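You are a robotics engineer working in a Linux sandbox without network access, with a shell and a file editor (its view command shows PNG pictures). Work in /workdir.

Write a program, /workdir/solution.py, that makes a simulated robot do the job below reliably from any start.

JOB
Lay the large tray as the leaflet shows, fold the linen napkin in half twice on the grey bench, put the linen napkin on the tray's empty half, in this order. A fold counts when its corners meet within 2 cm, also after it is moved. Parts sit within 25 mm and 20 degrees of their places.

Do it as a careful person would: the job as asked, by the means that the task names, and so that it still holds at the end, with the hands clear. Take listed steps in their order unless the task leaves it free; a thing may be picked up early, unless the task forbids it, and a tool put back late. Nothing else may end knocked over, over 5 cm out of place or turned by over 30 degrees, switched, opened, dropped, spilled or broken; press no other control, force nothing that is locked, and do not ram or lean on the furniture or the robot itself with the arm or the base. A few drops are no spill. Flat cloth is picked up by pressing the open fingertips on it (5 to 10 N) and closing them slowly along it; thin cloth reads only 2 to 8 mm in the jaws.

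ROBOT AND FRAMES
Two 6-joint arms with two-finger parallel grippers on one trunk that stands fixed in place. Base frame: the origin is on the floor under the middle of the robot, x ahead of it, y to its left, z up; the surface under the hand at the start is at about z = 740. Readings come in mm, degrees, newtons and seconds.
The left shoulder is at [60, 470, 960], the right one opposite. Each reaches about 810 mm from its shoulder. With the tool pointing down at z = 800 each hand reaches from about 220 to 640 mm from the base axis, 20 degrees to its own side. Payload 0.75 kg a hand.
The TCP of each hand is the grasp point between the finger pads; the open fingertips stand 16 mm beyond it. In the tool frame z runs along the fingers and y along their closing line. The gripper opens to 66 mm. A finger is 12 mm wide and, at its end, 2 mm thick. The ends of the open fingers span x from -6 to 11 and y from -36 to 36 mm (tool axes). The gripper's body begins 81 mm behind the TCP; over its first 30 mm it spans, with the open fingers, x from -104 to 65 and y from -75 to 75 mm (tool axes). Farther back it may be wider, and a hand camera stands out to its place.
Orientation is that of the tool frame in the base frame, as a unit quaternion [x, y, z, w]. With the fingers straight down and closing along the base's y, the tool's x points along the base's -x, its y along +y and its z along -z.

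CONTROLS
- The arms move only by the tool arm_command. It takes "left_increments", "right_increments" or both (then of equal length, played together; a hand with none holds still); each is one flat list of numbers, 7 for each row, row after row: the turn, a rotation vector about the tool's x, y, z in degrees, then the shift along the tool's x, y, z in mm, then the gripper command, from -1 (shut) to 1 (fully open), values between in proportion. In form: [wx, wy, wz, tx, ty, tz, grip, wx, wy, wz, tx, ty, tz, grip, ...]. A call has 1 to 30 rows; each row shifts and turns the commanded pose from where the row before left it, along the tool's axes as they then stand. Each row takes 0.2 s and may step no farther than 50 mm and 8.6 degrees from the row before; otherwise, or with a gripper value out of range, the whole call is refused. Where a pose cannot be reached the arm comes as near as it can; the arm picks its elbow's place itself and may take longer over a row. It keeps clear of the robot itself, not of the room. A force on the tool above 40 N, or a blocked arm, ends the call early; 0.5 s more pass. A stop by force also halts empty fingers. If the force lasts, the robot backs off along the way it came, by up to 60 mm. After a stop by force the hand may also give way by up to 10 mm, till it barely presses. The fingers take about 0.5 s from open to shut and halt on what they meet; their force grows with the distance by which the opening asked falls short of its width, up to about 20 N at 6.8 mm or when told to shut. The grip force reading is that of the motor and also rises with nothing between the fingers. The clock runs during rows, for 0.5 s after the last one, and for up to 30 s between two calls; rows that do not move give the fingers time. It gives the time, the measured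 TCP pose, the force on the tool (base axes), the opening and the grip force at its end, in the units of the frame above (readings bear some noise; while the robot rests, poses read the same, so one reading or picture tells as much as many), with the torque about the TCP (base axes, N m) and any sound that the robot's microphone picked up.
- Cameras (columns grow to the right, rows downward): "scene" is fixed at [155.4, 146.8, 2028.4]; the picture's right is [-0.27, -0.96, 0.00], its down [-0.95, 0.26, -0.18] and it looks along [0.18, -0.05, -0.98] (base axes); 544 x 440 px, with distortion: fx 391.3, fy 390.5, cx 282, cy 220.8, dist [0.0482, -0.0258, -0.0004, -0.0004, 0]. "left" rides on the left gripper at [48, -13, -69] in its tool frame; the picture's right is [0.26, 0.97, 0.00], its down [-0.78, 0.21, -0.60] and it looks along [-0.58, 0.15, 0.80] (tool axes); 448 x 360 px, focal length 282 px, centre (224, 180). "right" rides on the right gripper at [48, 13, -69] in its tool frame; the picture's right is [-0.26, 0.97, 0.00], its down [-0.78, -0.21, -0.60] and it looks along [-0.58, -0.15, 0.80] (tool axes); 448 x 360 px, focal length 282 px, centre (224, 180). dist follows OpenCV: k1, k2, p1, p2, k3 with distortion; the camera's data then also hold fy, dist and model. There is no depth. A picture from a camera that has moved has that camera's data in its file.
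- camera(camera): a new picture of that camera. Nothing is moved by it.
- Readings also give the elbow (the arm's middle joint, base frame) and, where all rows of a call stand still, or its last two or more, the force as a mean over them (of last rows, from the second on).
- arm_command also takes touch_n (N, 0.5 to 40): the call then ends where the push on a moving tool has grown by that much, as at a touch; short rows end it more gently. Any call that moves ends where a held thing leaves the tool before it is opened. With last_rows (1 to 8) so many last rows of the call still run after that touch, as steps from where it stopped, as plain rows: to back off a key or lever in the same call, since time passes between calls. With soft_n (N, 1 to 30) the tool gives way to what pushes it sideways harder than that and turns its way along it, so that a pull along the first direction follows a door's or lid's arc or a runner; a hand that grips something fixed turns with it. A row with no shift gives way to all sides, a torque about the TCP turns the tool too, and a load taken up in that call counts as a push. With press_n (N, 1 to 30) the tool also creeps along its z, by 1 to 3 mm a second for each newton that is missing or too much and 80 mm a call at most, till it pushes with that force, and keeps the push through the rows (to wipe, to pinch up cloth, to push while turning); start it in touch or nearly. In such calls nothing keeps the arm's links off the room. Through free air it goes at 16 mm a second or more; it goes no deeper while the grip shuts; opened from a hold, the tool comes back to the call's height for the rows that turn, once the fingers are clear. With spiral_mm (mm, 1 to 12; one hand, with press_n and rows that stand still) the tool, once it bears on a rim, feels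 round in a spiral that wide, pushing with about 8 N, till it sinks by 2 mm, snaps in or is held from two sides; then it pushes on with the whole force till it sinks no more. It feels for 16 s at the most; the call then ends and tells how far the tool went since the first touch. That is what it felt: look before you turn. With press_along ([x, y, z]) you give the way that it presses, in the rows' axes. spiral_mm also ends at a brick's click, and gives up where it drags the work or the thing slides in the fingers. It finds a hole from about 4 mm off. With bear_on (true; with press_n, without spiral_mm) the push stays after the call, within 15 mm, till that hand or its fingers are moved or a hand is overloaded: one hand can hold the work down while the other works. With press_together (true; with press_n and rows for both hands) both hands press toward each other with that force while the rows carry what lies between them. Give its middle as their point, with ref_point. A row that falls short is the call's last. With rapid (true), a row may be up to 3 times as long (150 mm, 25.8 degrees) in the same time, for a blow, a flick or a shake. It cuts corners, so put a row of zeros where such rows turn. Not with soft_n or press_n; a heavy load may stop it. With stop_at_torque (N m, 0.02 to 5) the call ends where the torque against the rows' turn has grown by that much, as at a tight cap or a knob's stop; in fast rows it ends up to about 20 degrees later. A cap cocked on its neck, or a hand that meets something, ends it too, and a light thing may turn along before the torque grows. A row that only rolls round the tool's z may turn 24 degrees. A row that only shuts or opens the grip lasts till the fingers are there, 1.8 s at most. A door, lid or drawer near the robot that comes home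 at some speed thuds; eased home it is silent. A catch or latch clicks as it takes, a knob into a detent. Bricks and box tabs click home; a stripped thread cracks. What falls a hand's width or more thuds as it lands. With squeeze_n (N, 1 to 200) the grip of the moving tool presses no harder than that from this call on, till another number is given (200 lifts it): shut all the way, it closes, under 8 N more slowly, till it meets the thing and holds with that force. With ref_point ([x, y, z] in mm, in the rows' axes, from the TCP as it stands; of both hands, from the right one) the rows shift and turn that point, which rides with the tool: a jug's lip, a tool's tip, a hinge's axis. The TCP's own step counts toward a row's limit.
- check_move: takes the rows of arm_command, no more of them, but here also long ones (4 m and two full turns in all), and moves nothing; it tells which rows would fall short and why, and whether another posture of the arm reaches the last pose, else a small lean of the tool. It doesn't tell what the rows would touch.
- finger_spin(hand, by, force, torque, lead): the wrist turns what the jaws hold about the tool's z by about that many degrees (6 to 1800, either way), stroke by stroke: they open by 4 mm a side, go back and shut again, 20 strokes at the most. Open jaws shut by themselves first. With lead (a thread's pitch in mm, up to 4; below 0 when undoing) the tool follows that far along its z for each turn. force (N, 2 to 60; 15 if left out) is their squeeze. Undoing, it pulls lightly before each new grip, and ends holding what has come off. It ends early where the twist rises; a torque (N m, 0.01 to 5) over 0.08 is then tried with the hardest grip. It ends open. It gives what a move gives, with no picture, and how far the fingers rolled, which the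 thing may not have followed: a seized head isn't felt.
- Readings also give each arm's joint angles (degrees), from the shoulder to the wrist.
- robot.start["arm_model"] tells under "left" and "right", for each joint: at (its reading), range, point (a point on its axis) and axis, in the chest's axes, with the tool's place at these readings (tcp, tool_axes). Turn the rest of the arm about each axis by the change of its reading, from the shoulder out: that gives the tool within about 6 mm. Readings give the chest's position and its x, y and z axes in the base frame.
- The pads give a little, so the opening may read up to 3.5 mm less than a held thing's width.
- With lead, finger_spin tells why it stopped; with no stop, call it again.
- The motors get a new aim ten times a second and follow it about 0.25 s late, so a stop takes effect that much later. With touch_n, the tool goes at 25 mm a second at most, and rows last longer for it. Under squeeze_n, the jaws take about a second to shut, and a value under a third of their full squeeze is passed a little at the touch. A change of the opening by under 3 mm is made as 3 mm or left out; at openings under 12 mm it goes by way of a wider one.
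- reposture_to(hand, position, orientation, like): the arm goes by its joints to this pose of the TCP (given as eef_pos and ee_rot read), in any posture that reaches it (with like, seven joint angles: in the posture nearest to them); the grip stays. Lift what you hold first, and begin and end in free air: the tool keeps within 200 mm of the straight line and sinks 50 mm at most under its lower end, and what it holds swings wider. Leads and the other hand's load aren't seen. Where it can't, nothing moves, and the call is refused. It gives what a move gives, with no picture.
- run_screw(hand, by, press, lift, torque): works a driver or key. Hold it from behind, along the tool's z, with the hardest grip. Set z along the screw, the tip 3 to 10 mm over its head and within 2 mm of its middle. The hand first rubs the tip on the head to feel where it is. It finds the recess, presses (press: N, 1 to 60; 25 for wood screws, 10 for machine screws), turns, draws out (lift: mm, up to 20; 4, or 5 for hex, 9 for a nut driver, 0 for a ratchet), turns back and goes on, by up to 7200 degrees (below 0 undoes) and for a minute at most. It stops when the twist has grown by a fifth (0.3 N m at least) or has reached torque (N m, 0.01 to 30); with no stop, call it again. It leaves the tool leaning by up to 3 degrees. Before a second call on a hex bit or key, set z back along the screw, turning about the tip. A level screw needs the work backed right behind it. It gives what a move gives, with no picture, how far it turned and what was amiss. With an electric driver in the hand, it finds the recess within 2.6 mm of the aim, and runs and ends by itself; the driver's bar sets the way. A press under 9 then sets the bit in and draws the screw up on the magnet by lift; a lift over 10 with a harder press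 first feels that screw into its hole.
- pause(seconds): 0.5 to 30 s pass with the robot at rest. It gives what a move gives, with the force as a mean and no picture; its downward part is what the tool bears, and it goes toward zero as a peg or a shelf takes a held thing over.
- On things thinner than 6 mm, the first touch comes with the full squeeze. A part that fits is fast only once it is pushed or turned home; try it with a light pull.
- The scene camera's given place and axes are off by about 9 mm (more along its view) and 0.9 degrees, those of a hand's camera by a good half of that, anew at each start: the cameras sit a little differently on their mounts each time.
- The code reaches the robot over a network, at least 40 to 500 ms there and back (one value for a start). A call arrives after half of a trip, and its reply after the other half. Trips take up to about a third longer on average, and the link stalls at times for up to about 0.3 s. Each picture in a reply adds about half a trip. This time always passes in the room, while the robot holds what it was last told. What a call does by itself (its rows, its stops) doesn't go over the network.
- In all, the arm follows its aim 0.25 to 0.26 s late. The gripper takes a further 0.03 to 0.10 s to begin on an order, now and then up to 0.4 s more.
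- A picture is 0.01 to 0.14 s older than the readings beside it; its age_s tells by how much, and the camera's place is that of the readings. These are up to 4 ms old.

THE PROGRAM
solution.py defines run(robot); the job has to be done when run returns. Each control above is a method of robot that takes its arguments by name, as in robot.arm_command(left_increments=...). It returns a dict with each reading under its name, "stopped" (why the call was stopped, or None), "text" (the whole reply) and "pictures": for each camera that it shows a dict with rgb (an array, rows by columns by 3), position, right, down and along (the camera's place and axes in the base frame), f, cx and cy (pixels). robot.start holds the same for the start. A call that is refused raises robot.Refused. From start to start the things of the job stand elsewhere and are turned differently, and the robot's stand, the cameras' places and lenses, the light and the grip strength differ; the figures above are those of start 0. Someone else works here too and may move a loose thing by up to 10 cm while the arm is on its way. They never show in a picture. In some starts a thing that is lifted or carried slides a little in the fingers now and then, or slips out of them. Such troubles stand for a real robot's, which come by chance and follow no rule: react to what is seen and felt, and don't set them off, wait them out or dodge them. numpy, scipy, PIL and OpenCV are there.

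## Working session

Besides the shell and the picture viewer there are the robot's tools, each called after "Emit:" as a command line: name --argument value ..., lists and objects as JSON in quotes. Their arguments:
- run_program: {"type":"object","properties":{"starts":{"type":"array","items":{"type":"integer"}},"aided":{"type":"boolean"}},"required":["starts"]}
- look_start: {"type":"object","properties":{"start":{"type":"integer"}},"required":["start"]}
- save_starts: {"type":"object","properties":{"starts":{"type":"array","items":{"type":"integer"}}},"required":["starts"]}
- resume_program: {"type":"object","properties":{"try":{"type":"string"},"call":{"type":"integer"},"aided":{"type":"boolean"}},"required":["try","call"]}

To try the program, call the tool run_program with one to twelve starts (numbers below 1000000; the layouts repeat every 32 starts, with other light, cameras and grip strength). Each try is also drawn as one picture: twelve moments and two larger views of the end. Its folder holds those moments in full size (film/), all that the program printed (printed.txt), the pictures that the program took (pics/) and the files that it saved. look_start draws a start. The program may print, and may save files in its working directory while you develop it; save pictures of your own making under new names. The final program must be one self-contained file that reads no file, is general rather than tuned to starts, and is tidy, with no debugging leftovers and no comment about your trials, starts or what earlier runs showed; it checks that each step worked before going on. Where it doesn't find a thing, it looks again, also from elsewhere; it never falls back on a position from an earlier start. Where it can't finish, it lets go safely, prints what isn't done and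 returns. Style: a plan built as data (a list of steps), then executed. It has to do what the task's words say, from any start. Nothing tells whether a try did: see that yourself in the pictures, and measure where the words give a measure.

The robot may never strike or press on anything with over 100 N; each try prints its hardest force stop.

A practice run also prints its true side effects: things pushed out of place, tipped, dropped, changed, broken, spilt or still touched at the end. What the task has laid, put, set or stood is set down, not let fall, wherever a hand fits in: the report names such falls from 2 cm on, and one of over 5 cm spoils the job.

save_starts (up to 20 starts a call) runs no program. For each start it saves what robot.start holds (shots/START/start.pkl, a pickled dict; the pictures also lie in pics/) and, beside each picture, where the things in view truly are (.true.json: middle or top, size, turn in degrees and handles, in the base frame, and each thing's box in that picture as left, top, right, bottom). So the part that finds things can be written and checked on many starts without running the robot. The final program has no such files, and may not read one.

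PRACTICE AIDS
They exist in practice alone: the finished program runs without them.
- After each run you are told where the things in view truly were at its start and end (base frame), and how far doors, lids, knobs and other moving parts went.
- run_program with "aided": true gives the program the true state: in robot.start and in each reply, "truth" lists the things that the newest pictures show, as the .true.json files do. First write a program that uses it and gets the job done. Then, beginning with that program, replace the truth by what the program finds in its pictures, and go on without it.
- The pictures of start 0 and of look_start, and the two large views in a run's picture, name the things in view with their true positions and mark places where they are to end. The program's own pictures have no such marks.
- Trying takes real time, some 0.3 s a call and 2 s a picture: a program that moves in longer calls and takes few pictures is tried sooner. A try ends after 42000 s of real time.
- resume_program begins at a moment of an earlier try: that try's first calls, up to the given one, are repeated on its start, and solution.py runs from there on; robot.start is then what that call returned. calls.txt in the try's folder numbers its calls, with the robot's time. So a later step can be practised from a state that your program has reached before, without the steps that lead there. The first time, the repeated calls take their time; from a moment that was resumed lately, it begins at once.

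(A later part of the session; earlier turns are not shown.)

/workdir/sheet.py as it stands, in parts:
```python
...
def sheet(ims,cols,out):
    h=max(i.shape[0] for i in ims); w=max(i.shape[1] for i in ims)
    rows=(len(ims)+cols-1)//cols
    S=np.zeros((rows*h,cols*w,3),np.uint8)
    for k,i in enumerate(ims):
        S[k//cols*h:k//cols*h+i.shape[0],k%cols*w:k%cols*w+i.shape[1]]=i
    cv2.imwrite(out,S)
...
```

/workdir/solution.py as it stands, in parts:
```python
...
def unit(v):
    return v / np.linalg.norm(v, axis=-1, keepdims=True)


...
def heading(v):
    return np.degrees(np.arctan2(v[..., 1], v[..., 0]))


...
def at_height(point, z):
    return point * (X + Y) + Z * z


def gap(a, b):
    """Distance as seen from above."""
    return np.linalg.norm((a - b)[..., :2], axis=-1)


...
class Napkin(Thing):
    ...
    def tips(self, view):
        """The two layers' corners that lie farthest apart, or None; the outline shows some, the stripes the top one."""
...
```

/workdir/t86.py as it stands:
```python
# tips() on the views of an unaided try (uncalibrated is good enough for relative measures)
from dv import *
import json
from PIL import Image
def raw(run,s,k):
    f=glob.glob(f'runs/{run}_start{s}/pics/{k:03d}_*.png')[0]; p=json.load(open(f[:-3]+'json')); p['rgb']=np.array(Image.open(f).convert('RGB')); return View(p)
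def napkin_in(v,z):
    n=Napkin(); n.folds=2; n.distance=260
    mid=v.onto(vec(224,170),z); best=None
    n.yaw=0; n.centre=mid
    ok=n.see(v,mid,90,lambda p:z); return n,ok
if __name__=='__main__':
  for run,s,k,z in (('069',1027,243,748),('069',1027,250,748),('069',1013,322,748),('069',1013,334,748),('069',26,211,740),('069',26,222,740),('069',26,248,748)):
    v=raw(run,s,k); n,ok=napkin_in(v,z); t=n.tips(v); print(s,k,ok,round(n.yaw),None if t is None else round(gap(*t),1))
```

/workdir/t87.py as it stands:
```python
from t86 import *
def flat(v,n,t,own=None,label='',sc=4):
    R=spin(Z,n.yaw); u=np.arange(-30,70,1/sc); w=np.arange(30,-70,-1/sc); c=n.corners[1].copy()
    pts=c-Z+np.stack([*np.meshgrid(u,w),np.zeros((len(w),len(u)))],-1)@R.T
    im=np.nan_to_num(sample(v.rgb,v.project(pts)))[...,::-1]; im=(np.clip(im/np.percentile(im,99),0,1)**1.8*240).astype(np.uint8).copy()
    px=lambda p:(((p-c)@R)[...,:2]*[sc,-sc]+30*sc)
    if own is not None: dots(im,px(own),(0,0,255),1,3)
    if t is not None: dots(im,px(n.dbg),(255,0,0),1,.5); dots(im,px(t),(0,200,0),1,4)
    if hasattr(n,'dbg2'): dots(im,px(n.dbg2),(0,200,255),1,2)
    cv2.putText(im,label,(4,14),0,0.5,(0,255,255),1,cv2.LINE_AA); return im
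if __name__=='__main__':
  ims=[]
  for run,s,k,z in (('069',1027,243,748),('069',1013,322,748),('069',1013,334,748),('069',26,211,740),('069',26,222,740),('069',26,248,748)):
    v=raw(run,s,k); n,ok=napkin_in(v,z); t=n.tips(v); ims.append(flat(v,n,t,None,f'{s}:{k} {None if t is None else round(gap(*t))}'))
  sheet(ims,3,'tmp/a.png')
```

View /workdir/tmp/b.png

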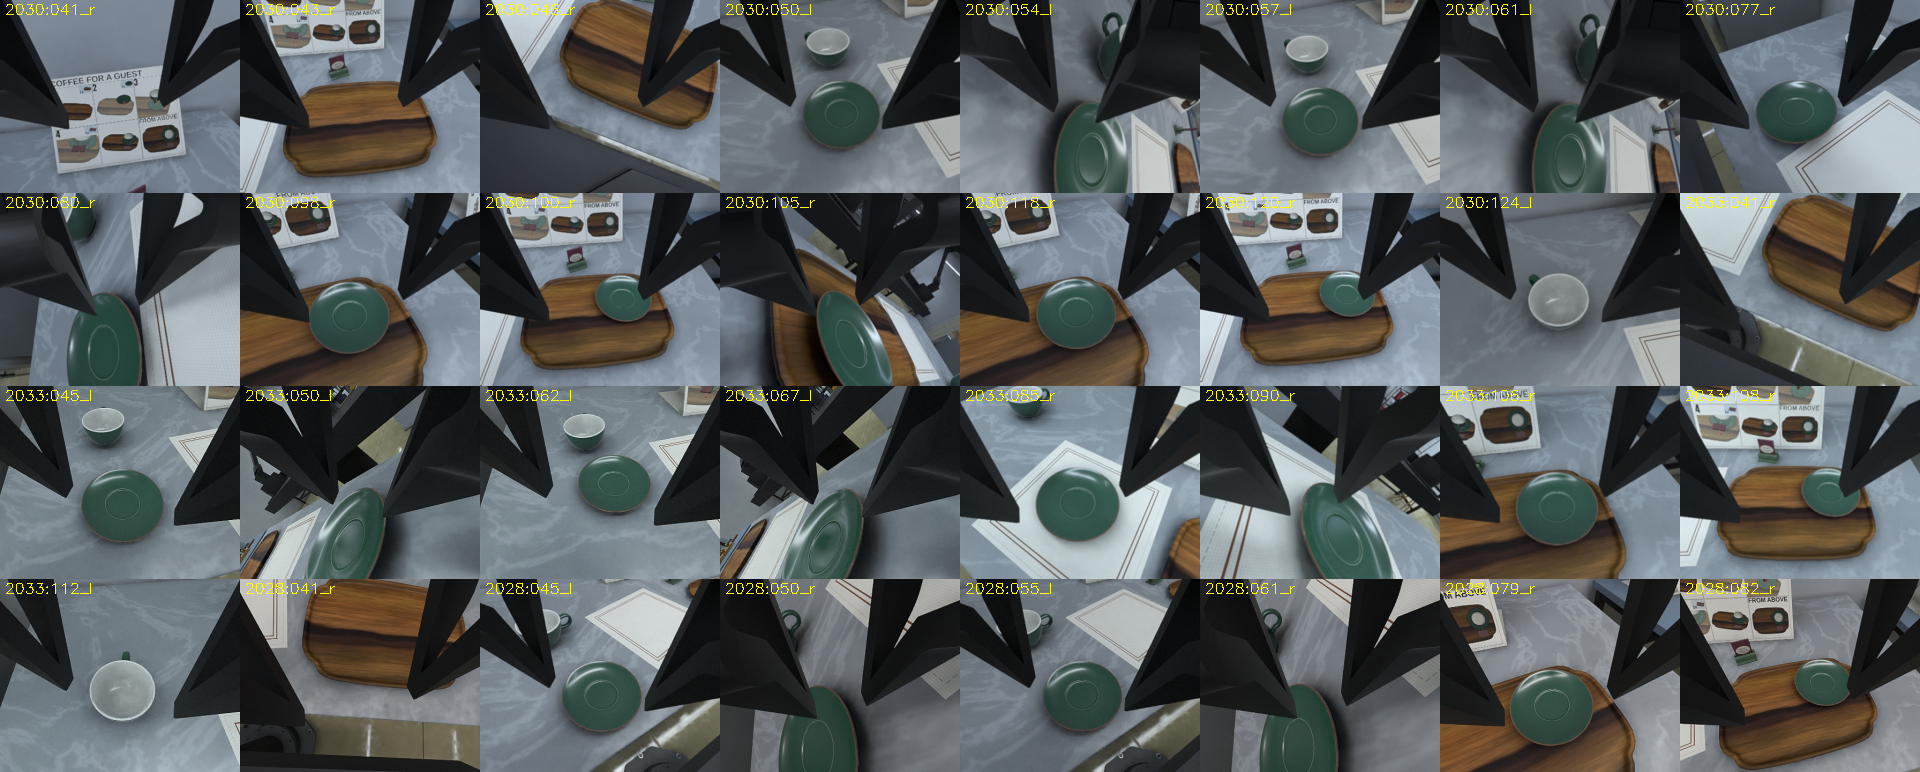

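```bash
cd /workdir && sed -n 36,62p runs/107_start2033/calls.txt | tr '\n' ';'; echo; sed -n 36,62p runs/107_start2032/calls.txt | tr '\n' ';'; echo; sed -n 1060,1174p solution.py; cat > t108.py <<'E'
from t87 import *
ims=[]
for k,z in ((238,740),(260,748)):
    v=raw('107',2030,k); n,ok=napkin_in(v,z)
    for q in range(4):
        if (n.corners[1]-n.centre)@unit(at_height(v.origin-n.centre,0))>50: break
        n.corners=np.roll(n.corners,1,0); n.yaw=heading(n.corners[3]-n.corners[1])+45
    t=n.tips(v); own=A([[333,-266,754],[342,-261,754],[341,-259,753],[330,-280,754.]]) if k==260 else None
    print(k,ok,n.corners.round(),t)
    ims.append(flat(v,n,t,own,f'2030:{k} {None if t is None else round(gap(*t))}',6))
sheet(ims,2,'tmp/a.png')
E
python3 t108.py
```

```text
36 78.1 s camera;37 84.8 s arm_command;38 87.2 s arm_command;39 88.3 s arm_command;40 88.4 s camera;41 90.0 s arm_command;42 91.4 s arm_command;43 93.1 s arm_command;44 94.5 s arm_command;45 95.6 s arm_command;46 97.0 s arm_command;47 103.6 s arm_command;48 105.9 s arm_command;49 106.0 s camera;50 112.7 s arm_command;51 115.1 s arm_command;52 116.2 s arm_command;53 116.3 s camera;54 117.7 s arm_command;55 119.0 s arm_command;56 120.8 s arm_command;57 122.3 s arm_command;58 128.9 s arm_command;59 133.3 s arm_command;60 135.5 s arm_command;61 136.9 s arm_command;62 138.0 s arm_command;
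36 78.9 s camera;37 85.8 s arm_command;38 88.2 s arm_command;39 89.4 s arm_command;40 89.5 s camera;41 91.3 s arm_command;42 92.7 s arm_command;43 94.5 s arm_command;44 96.1 s arm_command;45 102.7 s arm_command;46 107.2 s arm_command;47 109.5 s arm_command;48 111.8 s arm_command;49 113.0 s arm_command;50 114.1 s arm_command;51 120.8 s arm_command;52 121.8 s arm_command;53 126.6 s arm_command;54 126.7 s camera;55 133.5 s arm_command;56 135.9 s arm_command;57 137.1 s arm_command;58 137.2 s camera;59 138.6 s arm_command;60 140.0 s arm_command;61 141.8 s arm_command;62 144.0 s arm_command;
        centres = thing.centre + (goal - X * thing.dock - thing.centre) * t + across * bulge[:, None] * 4 * t * (1 - t)
        lifted, lowered = [[part[hold, 3] for part in poses] for poses in (taken, laid)]
        swing = turn_of(np.swapaxes(lifted[1], 1, 2) @ lowered[1])
        carried = lifted[0] + (lowered[0] - lifted[0]) * t, lifted[1] @ np.array([turn(swing * share) for share in t])
        way = in_frame(carried, centres, thing.yaw + turns * t[..., 0])
        passed = [block for block in blocks
                  if block.top > BENCH_Z + 20 and block.beside(np.array([thing.centre, goal])).min() > 0]
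        room = [(block.beside(centres[1:-1]).min(0) - thing.girth + 4) / 2 for block in passed]
        passing = np.min([ease(arm, *way, blocks, thing.parting).min(0), *room], axis=0)
        smooth = np.abs(np.diff(arm.joints(*way), axis=0)).max((0, 2)) < 45
        eases = np.where(smooth, np.minimum(ends[yaw, hold], passing), -99)
        rating = np.minimum(eases, 6) + np.minimum(passing, 12) / 2 + merit[yaw, hold] - detour - np.abs(bulge) / 100
        best = rating.argmax()
        self.ease, self.yaw = eases[best], yaws[yaw[best]]
        self.taking = list(zip(*in_frame([part[hold[best]] for part in taken], *self.start)))
        self.way = list(zip(*[part[:, best] for part in way]))
        self.putting = list(zip(*in_frame([part[hold[best]] for part in laid], goal, self.yaw)))

    def approach(self, table, sure):
        """Brings the hand up to the thing for a last look, and draws back if the thing has left its place."""
        rig, arm, thing = table.rig, self.arm, self.thing
        table.send(arm, self.taking[0], thing.opening)
        rig.follow({arm: self.taking[:thing.last_look + 1]}, step=20, rest=2)
        there = thing.still_there(rig.look(arm)) or sure
        if not there:
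            rig.follow({arm: self.taking[:1]}, step=20)
        return there

    def run(self, rig):
        """Goes on from the approach; whatever happens, it ends with an empty hand above the bench."""
        arm, thing = self.arm, self.thing
        (hover, near, hold, lifted), (clear, away, laid, _) = self.taking, self.putting
        stopped = (rig.follow({arm: [near]}, step=20) or rig.follow({arm: [hold]}, step=7)
                   or np.linalg.norm(arm.pose[0] - hold[0]) > 11)
        if not stopped:
            rig.jaws([arm], 0, rest=4, squeeze_n=thing.squeeze)
        if stopped or not thing.widths[0] < arm.width < thing.widths[1]:
            return self.let_go(rig, near, hover)
        thing.standing = False
        stopped = (rig.follow({arm: [lifted]}, step=9, swing=3, rest=0)
                   or rig.follow({arm: self.way[1:]}, step=thing.pace, swing=5))
        if stopped:
            position, axes = arm.pose
            thing.centre = at_height(position, BENCH_Z)
            if arm.width > thing.widths[0] and arm.grip_force > 2:
                lower(rig, arm, (at_height(position, hold[0][2]), axes), thing.touch)
            return self.let_go(rig, (arm.pose[0] - axes[:, 2] * 25, axes), (position - axes[:, 2] * 50 + Z * 30, axes))
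        lower(rig, arm, laid, thing.touch)
        thing.centre, thing.yaw = self.goal, self.yaw
        return self.let_go(rig, away, clear)

    def let_go(self, rig, *poses):
        rig.jaws([self.arm], self.thing.parting, squeeze_n=200)
        rig.follow({self.arm: poses[:1]}, step=8, rest=0)
        rig.follow({self.arm: poses[1:]}, step=20, rest=0)


def plan_transfer(table, thing, goal, yaw, direct):
    """The transfer that takes a thing to its goal or, if no hand does that well, to where the other takes over."""
    rig, blocks = table.rig, table.blocks(thing)
    yaws = yaw + np.arange(0, 360, thing.symmetry)
    giver, taker = (min(rig.arms, key=lambda arm: gap(arm.shoulder, point)) for point in (thing.centre, goal))
    best = Transfer(taker, thing, goal, yaws, blocks)
    rating = best.ease + 4.5 * (direct or giver is taker)
    holds, turns = thing.holds(laid=True)[0], thing.yaw + np.arange(0, 360, 30)
    at_goal = np.minimum(hold_eases(taker, thing, holds, goal, yaws, blocks).max(0) + 3, ENOUGH)
    for spot in table.free_spots(thing):
        if rating > 5:
            break
        onward = np.minimum(hold_eases(taker, thing, holds, spot, turns, blocks), at_goal).max(1)
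        if onward.max() > rating:
            first = Transfer(giver, thing, spot, turns[onward > onward.max() - 1], blocks)
            if min(first.ease, onward.max()) > rating:
                best, rating = first, min(first.ease, onward.max())
    if best.ease < 0:
        raise Trouble(f"no hand can take the {thing.name} from where it is")
    return best


def first_amiss(table, parts, leeway):
    """The first of the parts, given as (thing, its place), that is not seen to sit at its place, and that place."""
    *earlier, (latest, _) = parts
    table.locate(latest)
    view = table.locate(table.tray) if table.level(latest, latest.centre) > BENCH_Z else None
    for thing, place in earlier:
        if view and not thing.still_there(view):
            table.locate(thing)
    for thing, place in parts:
        if not thing.sits(*place(table), leeway if thing is latest else max(leeway, 6)):
            return thing, *place(table)
    return None


def lay(table, *parts):
    """Sets the last of the parts at its place, and corrects it and the earlier ones till all are seen to sit right."""
    rig, cup, doubted, relayed = table.rig, table.cup, None, {table.sachet}
    for attempt in range(12):
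        amiss = first_amiss(table, parts, np.clip(attempt - 3, 0, 6))
        if not amiss:
            return
        thing, goal, yaw = amiss
        if thing is table.saucer and gap(cup.centre, thing.centre) < 110:
            aside = max(table.tray.spot(-85, 0), *table.free_spots(cup), key=lambda spot: gap(spot, thing.centre) > 145)
            thing, goal, yaw = cup, aside, cup.yaw
        transfer = plan_transfer(table, thing, goal, yaw, thing in relayed)
        if transfer.approach(table, doubted is not None and gap(doubted, thing.centre) < 4):
            transfer.run(rig)
            doubted = None
            relayed |= set() if transfer.goal is goal else {thing}
        else:
            doubted = thing.centre
        if thing is not parts[-1][0]:
            table.locate(thing)
    raise Trouble(f"the {thing.name} does not sit at its place")

238 True [[504.  52. 742.]
 [377.  54. 742.]
 [392. -67. 742.]
 [503. -61. 742.]] [[380.   44.4 741.5]
 [387.   53.4 741.5]]
260 True [[ 461. -286.  750.]
 [ 340. -263.  750.]
 [ 338. -393.  750.]
 [ 434. -388.  750.]] [[ 342.  -275.6  749.5]
 [ 352.  -265.6  749.5]]
```

View /workdir/tmp/a.png

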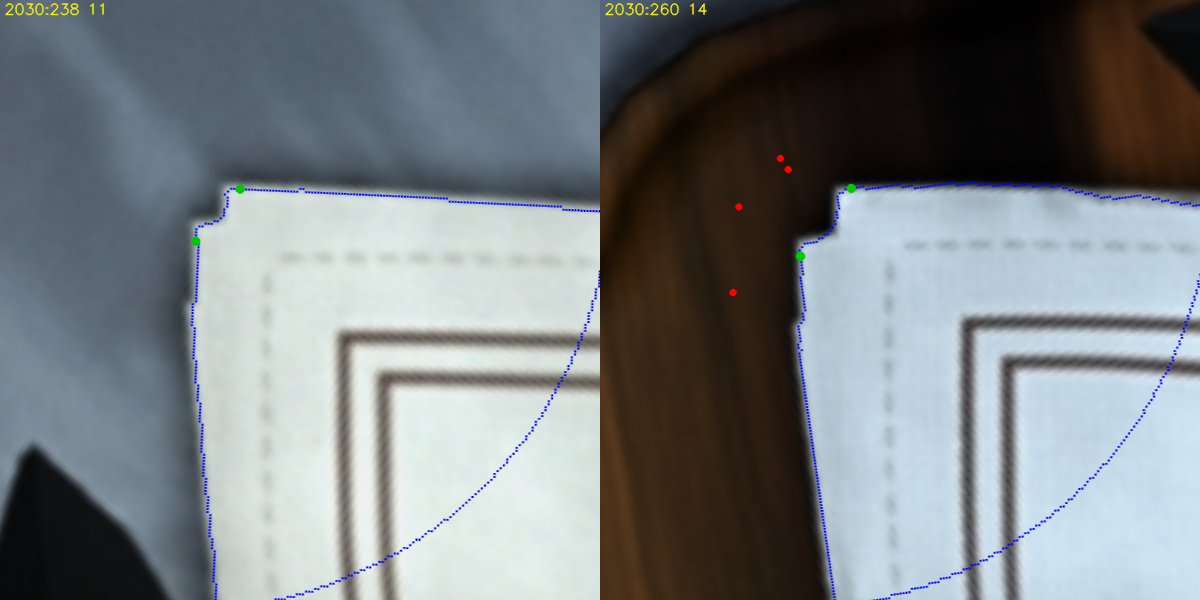

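```bash
cd /workdir && for d in runs/107_start20*; do cmp solution.py $d/solution.py || echo differs $d; done; echo checked; grep -n -E "^(import|from) " solution.py; grep -c -E "\bopen\(|pickle|truth|# dev" solution.py; sed -n 1,17p solution.py; tail -18 solution.py
```

```text
checked
7:import copy
9:import cv2
10:import numpy as np
11:from scipy import ndimage
12:from scipy.optimize import least_squares
13:from scipy.spatial.distance import pdist
14:from scipy.spatial.transform import Rotation
0
"""Lays the coffee tray as the leaflet shows, folds the napkin in half twice and puts it on the tray's empty half.

Lengths are in mm, angles in degrees. A pose is a pair (position, axes) in the base frame, whose axes are the columns
of a rotation matrix. The job itself is the list of steps in make_plan, at the end of this file.
"""

import copy

import cv2
import numpy as np
from scipy import ndimage
from scipy.optimize import least_squares
from scipy.spatial.distance import pdist
from scipy.spatial.transform import Rotation

X, Y, Z = np.eye(3)
BENCH_Z = 740.0
            lower(rig, arm, (at_height(position, BENCH_Z + 25), axes), 8)
            rig.jaws([arm], arm.width + 12, squeeze_n=200)
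        if position[2] < BENCH_Z + 120:
            rig.move(arm, at_height(arm.pose[0], BENCH_Z + 140), step=15)
    table.park(*rig.arms)


def run(robot):
    table = Table(Rig(robot))
    plan = make_plan(table)
    for index, (name, step, *details) in enumerate(plan):
        try:
            step(table, *details)
        except Exception as reason:
            print(f"Could not {name}: {reason}.")
            print("Not done:", "; ".join(entry[0] for entry in plan[index:]) + ".")
            break
    let_go_safely(table)
```

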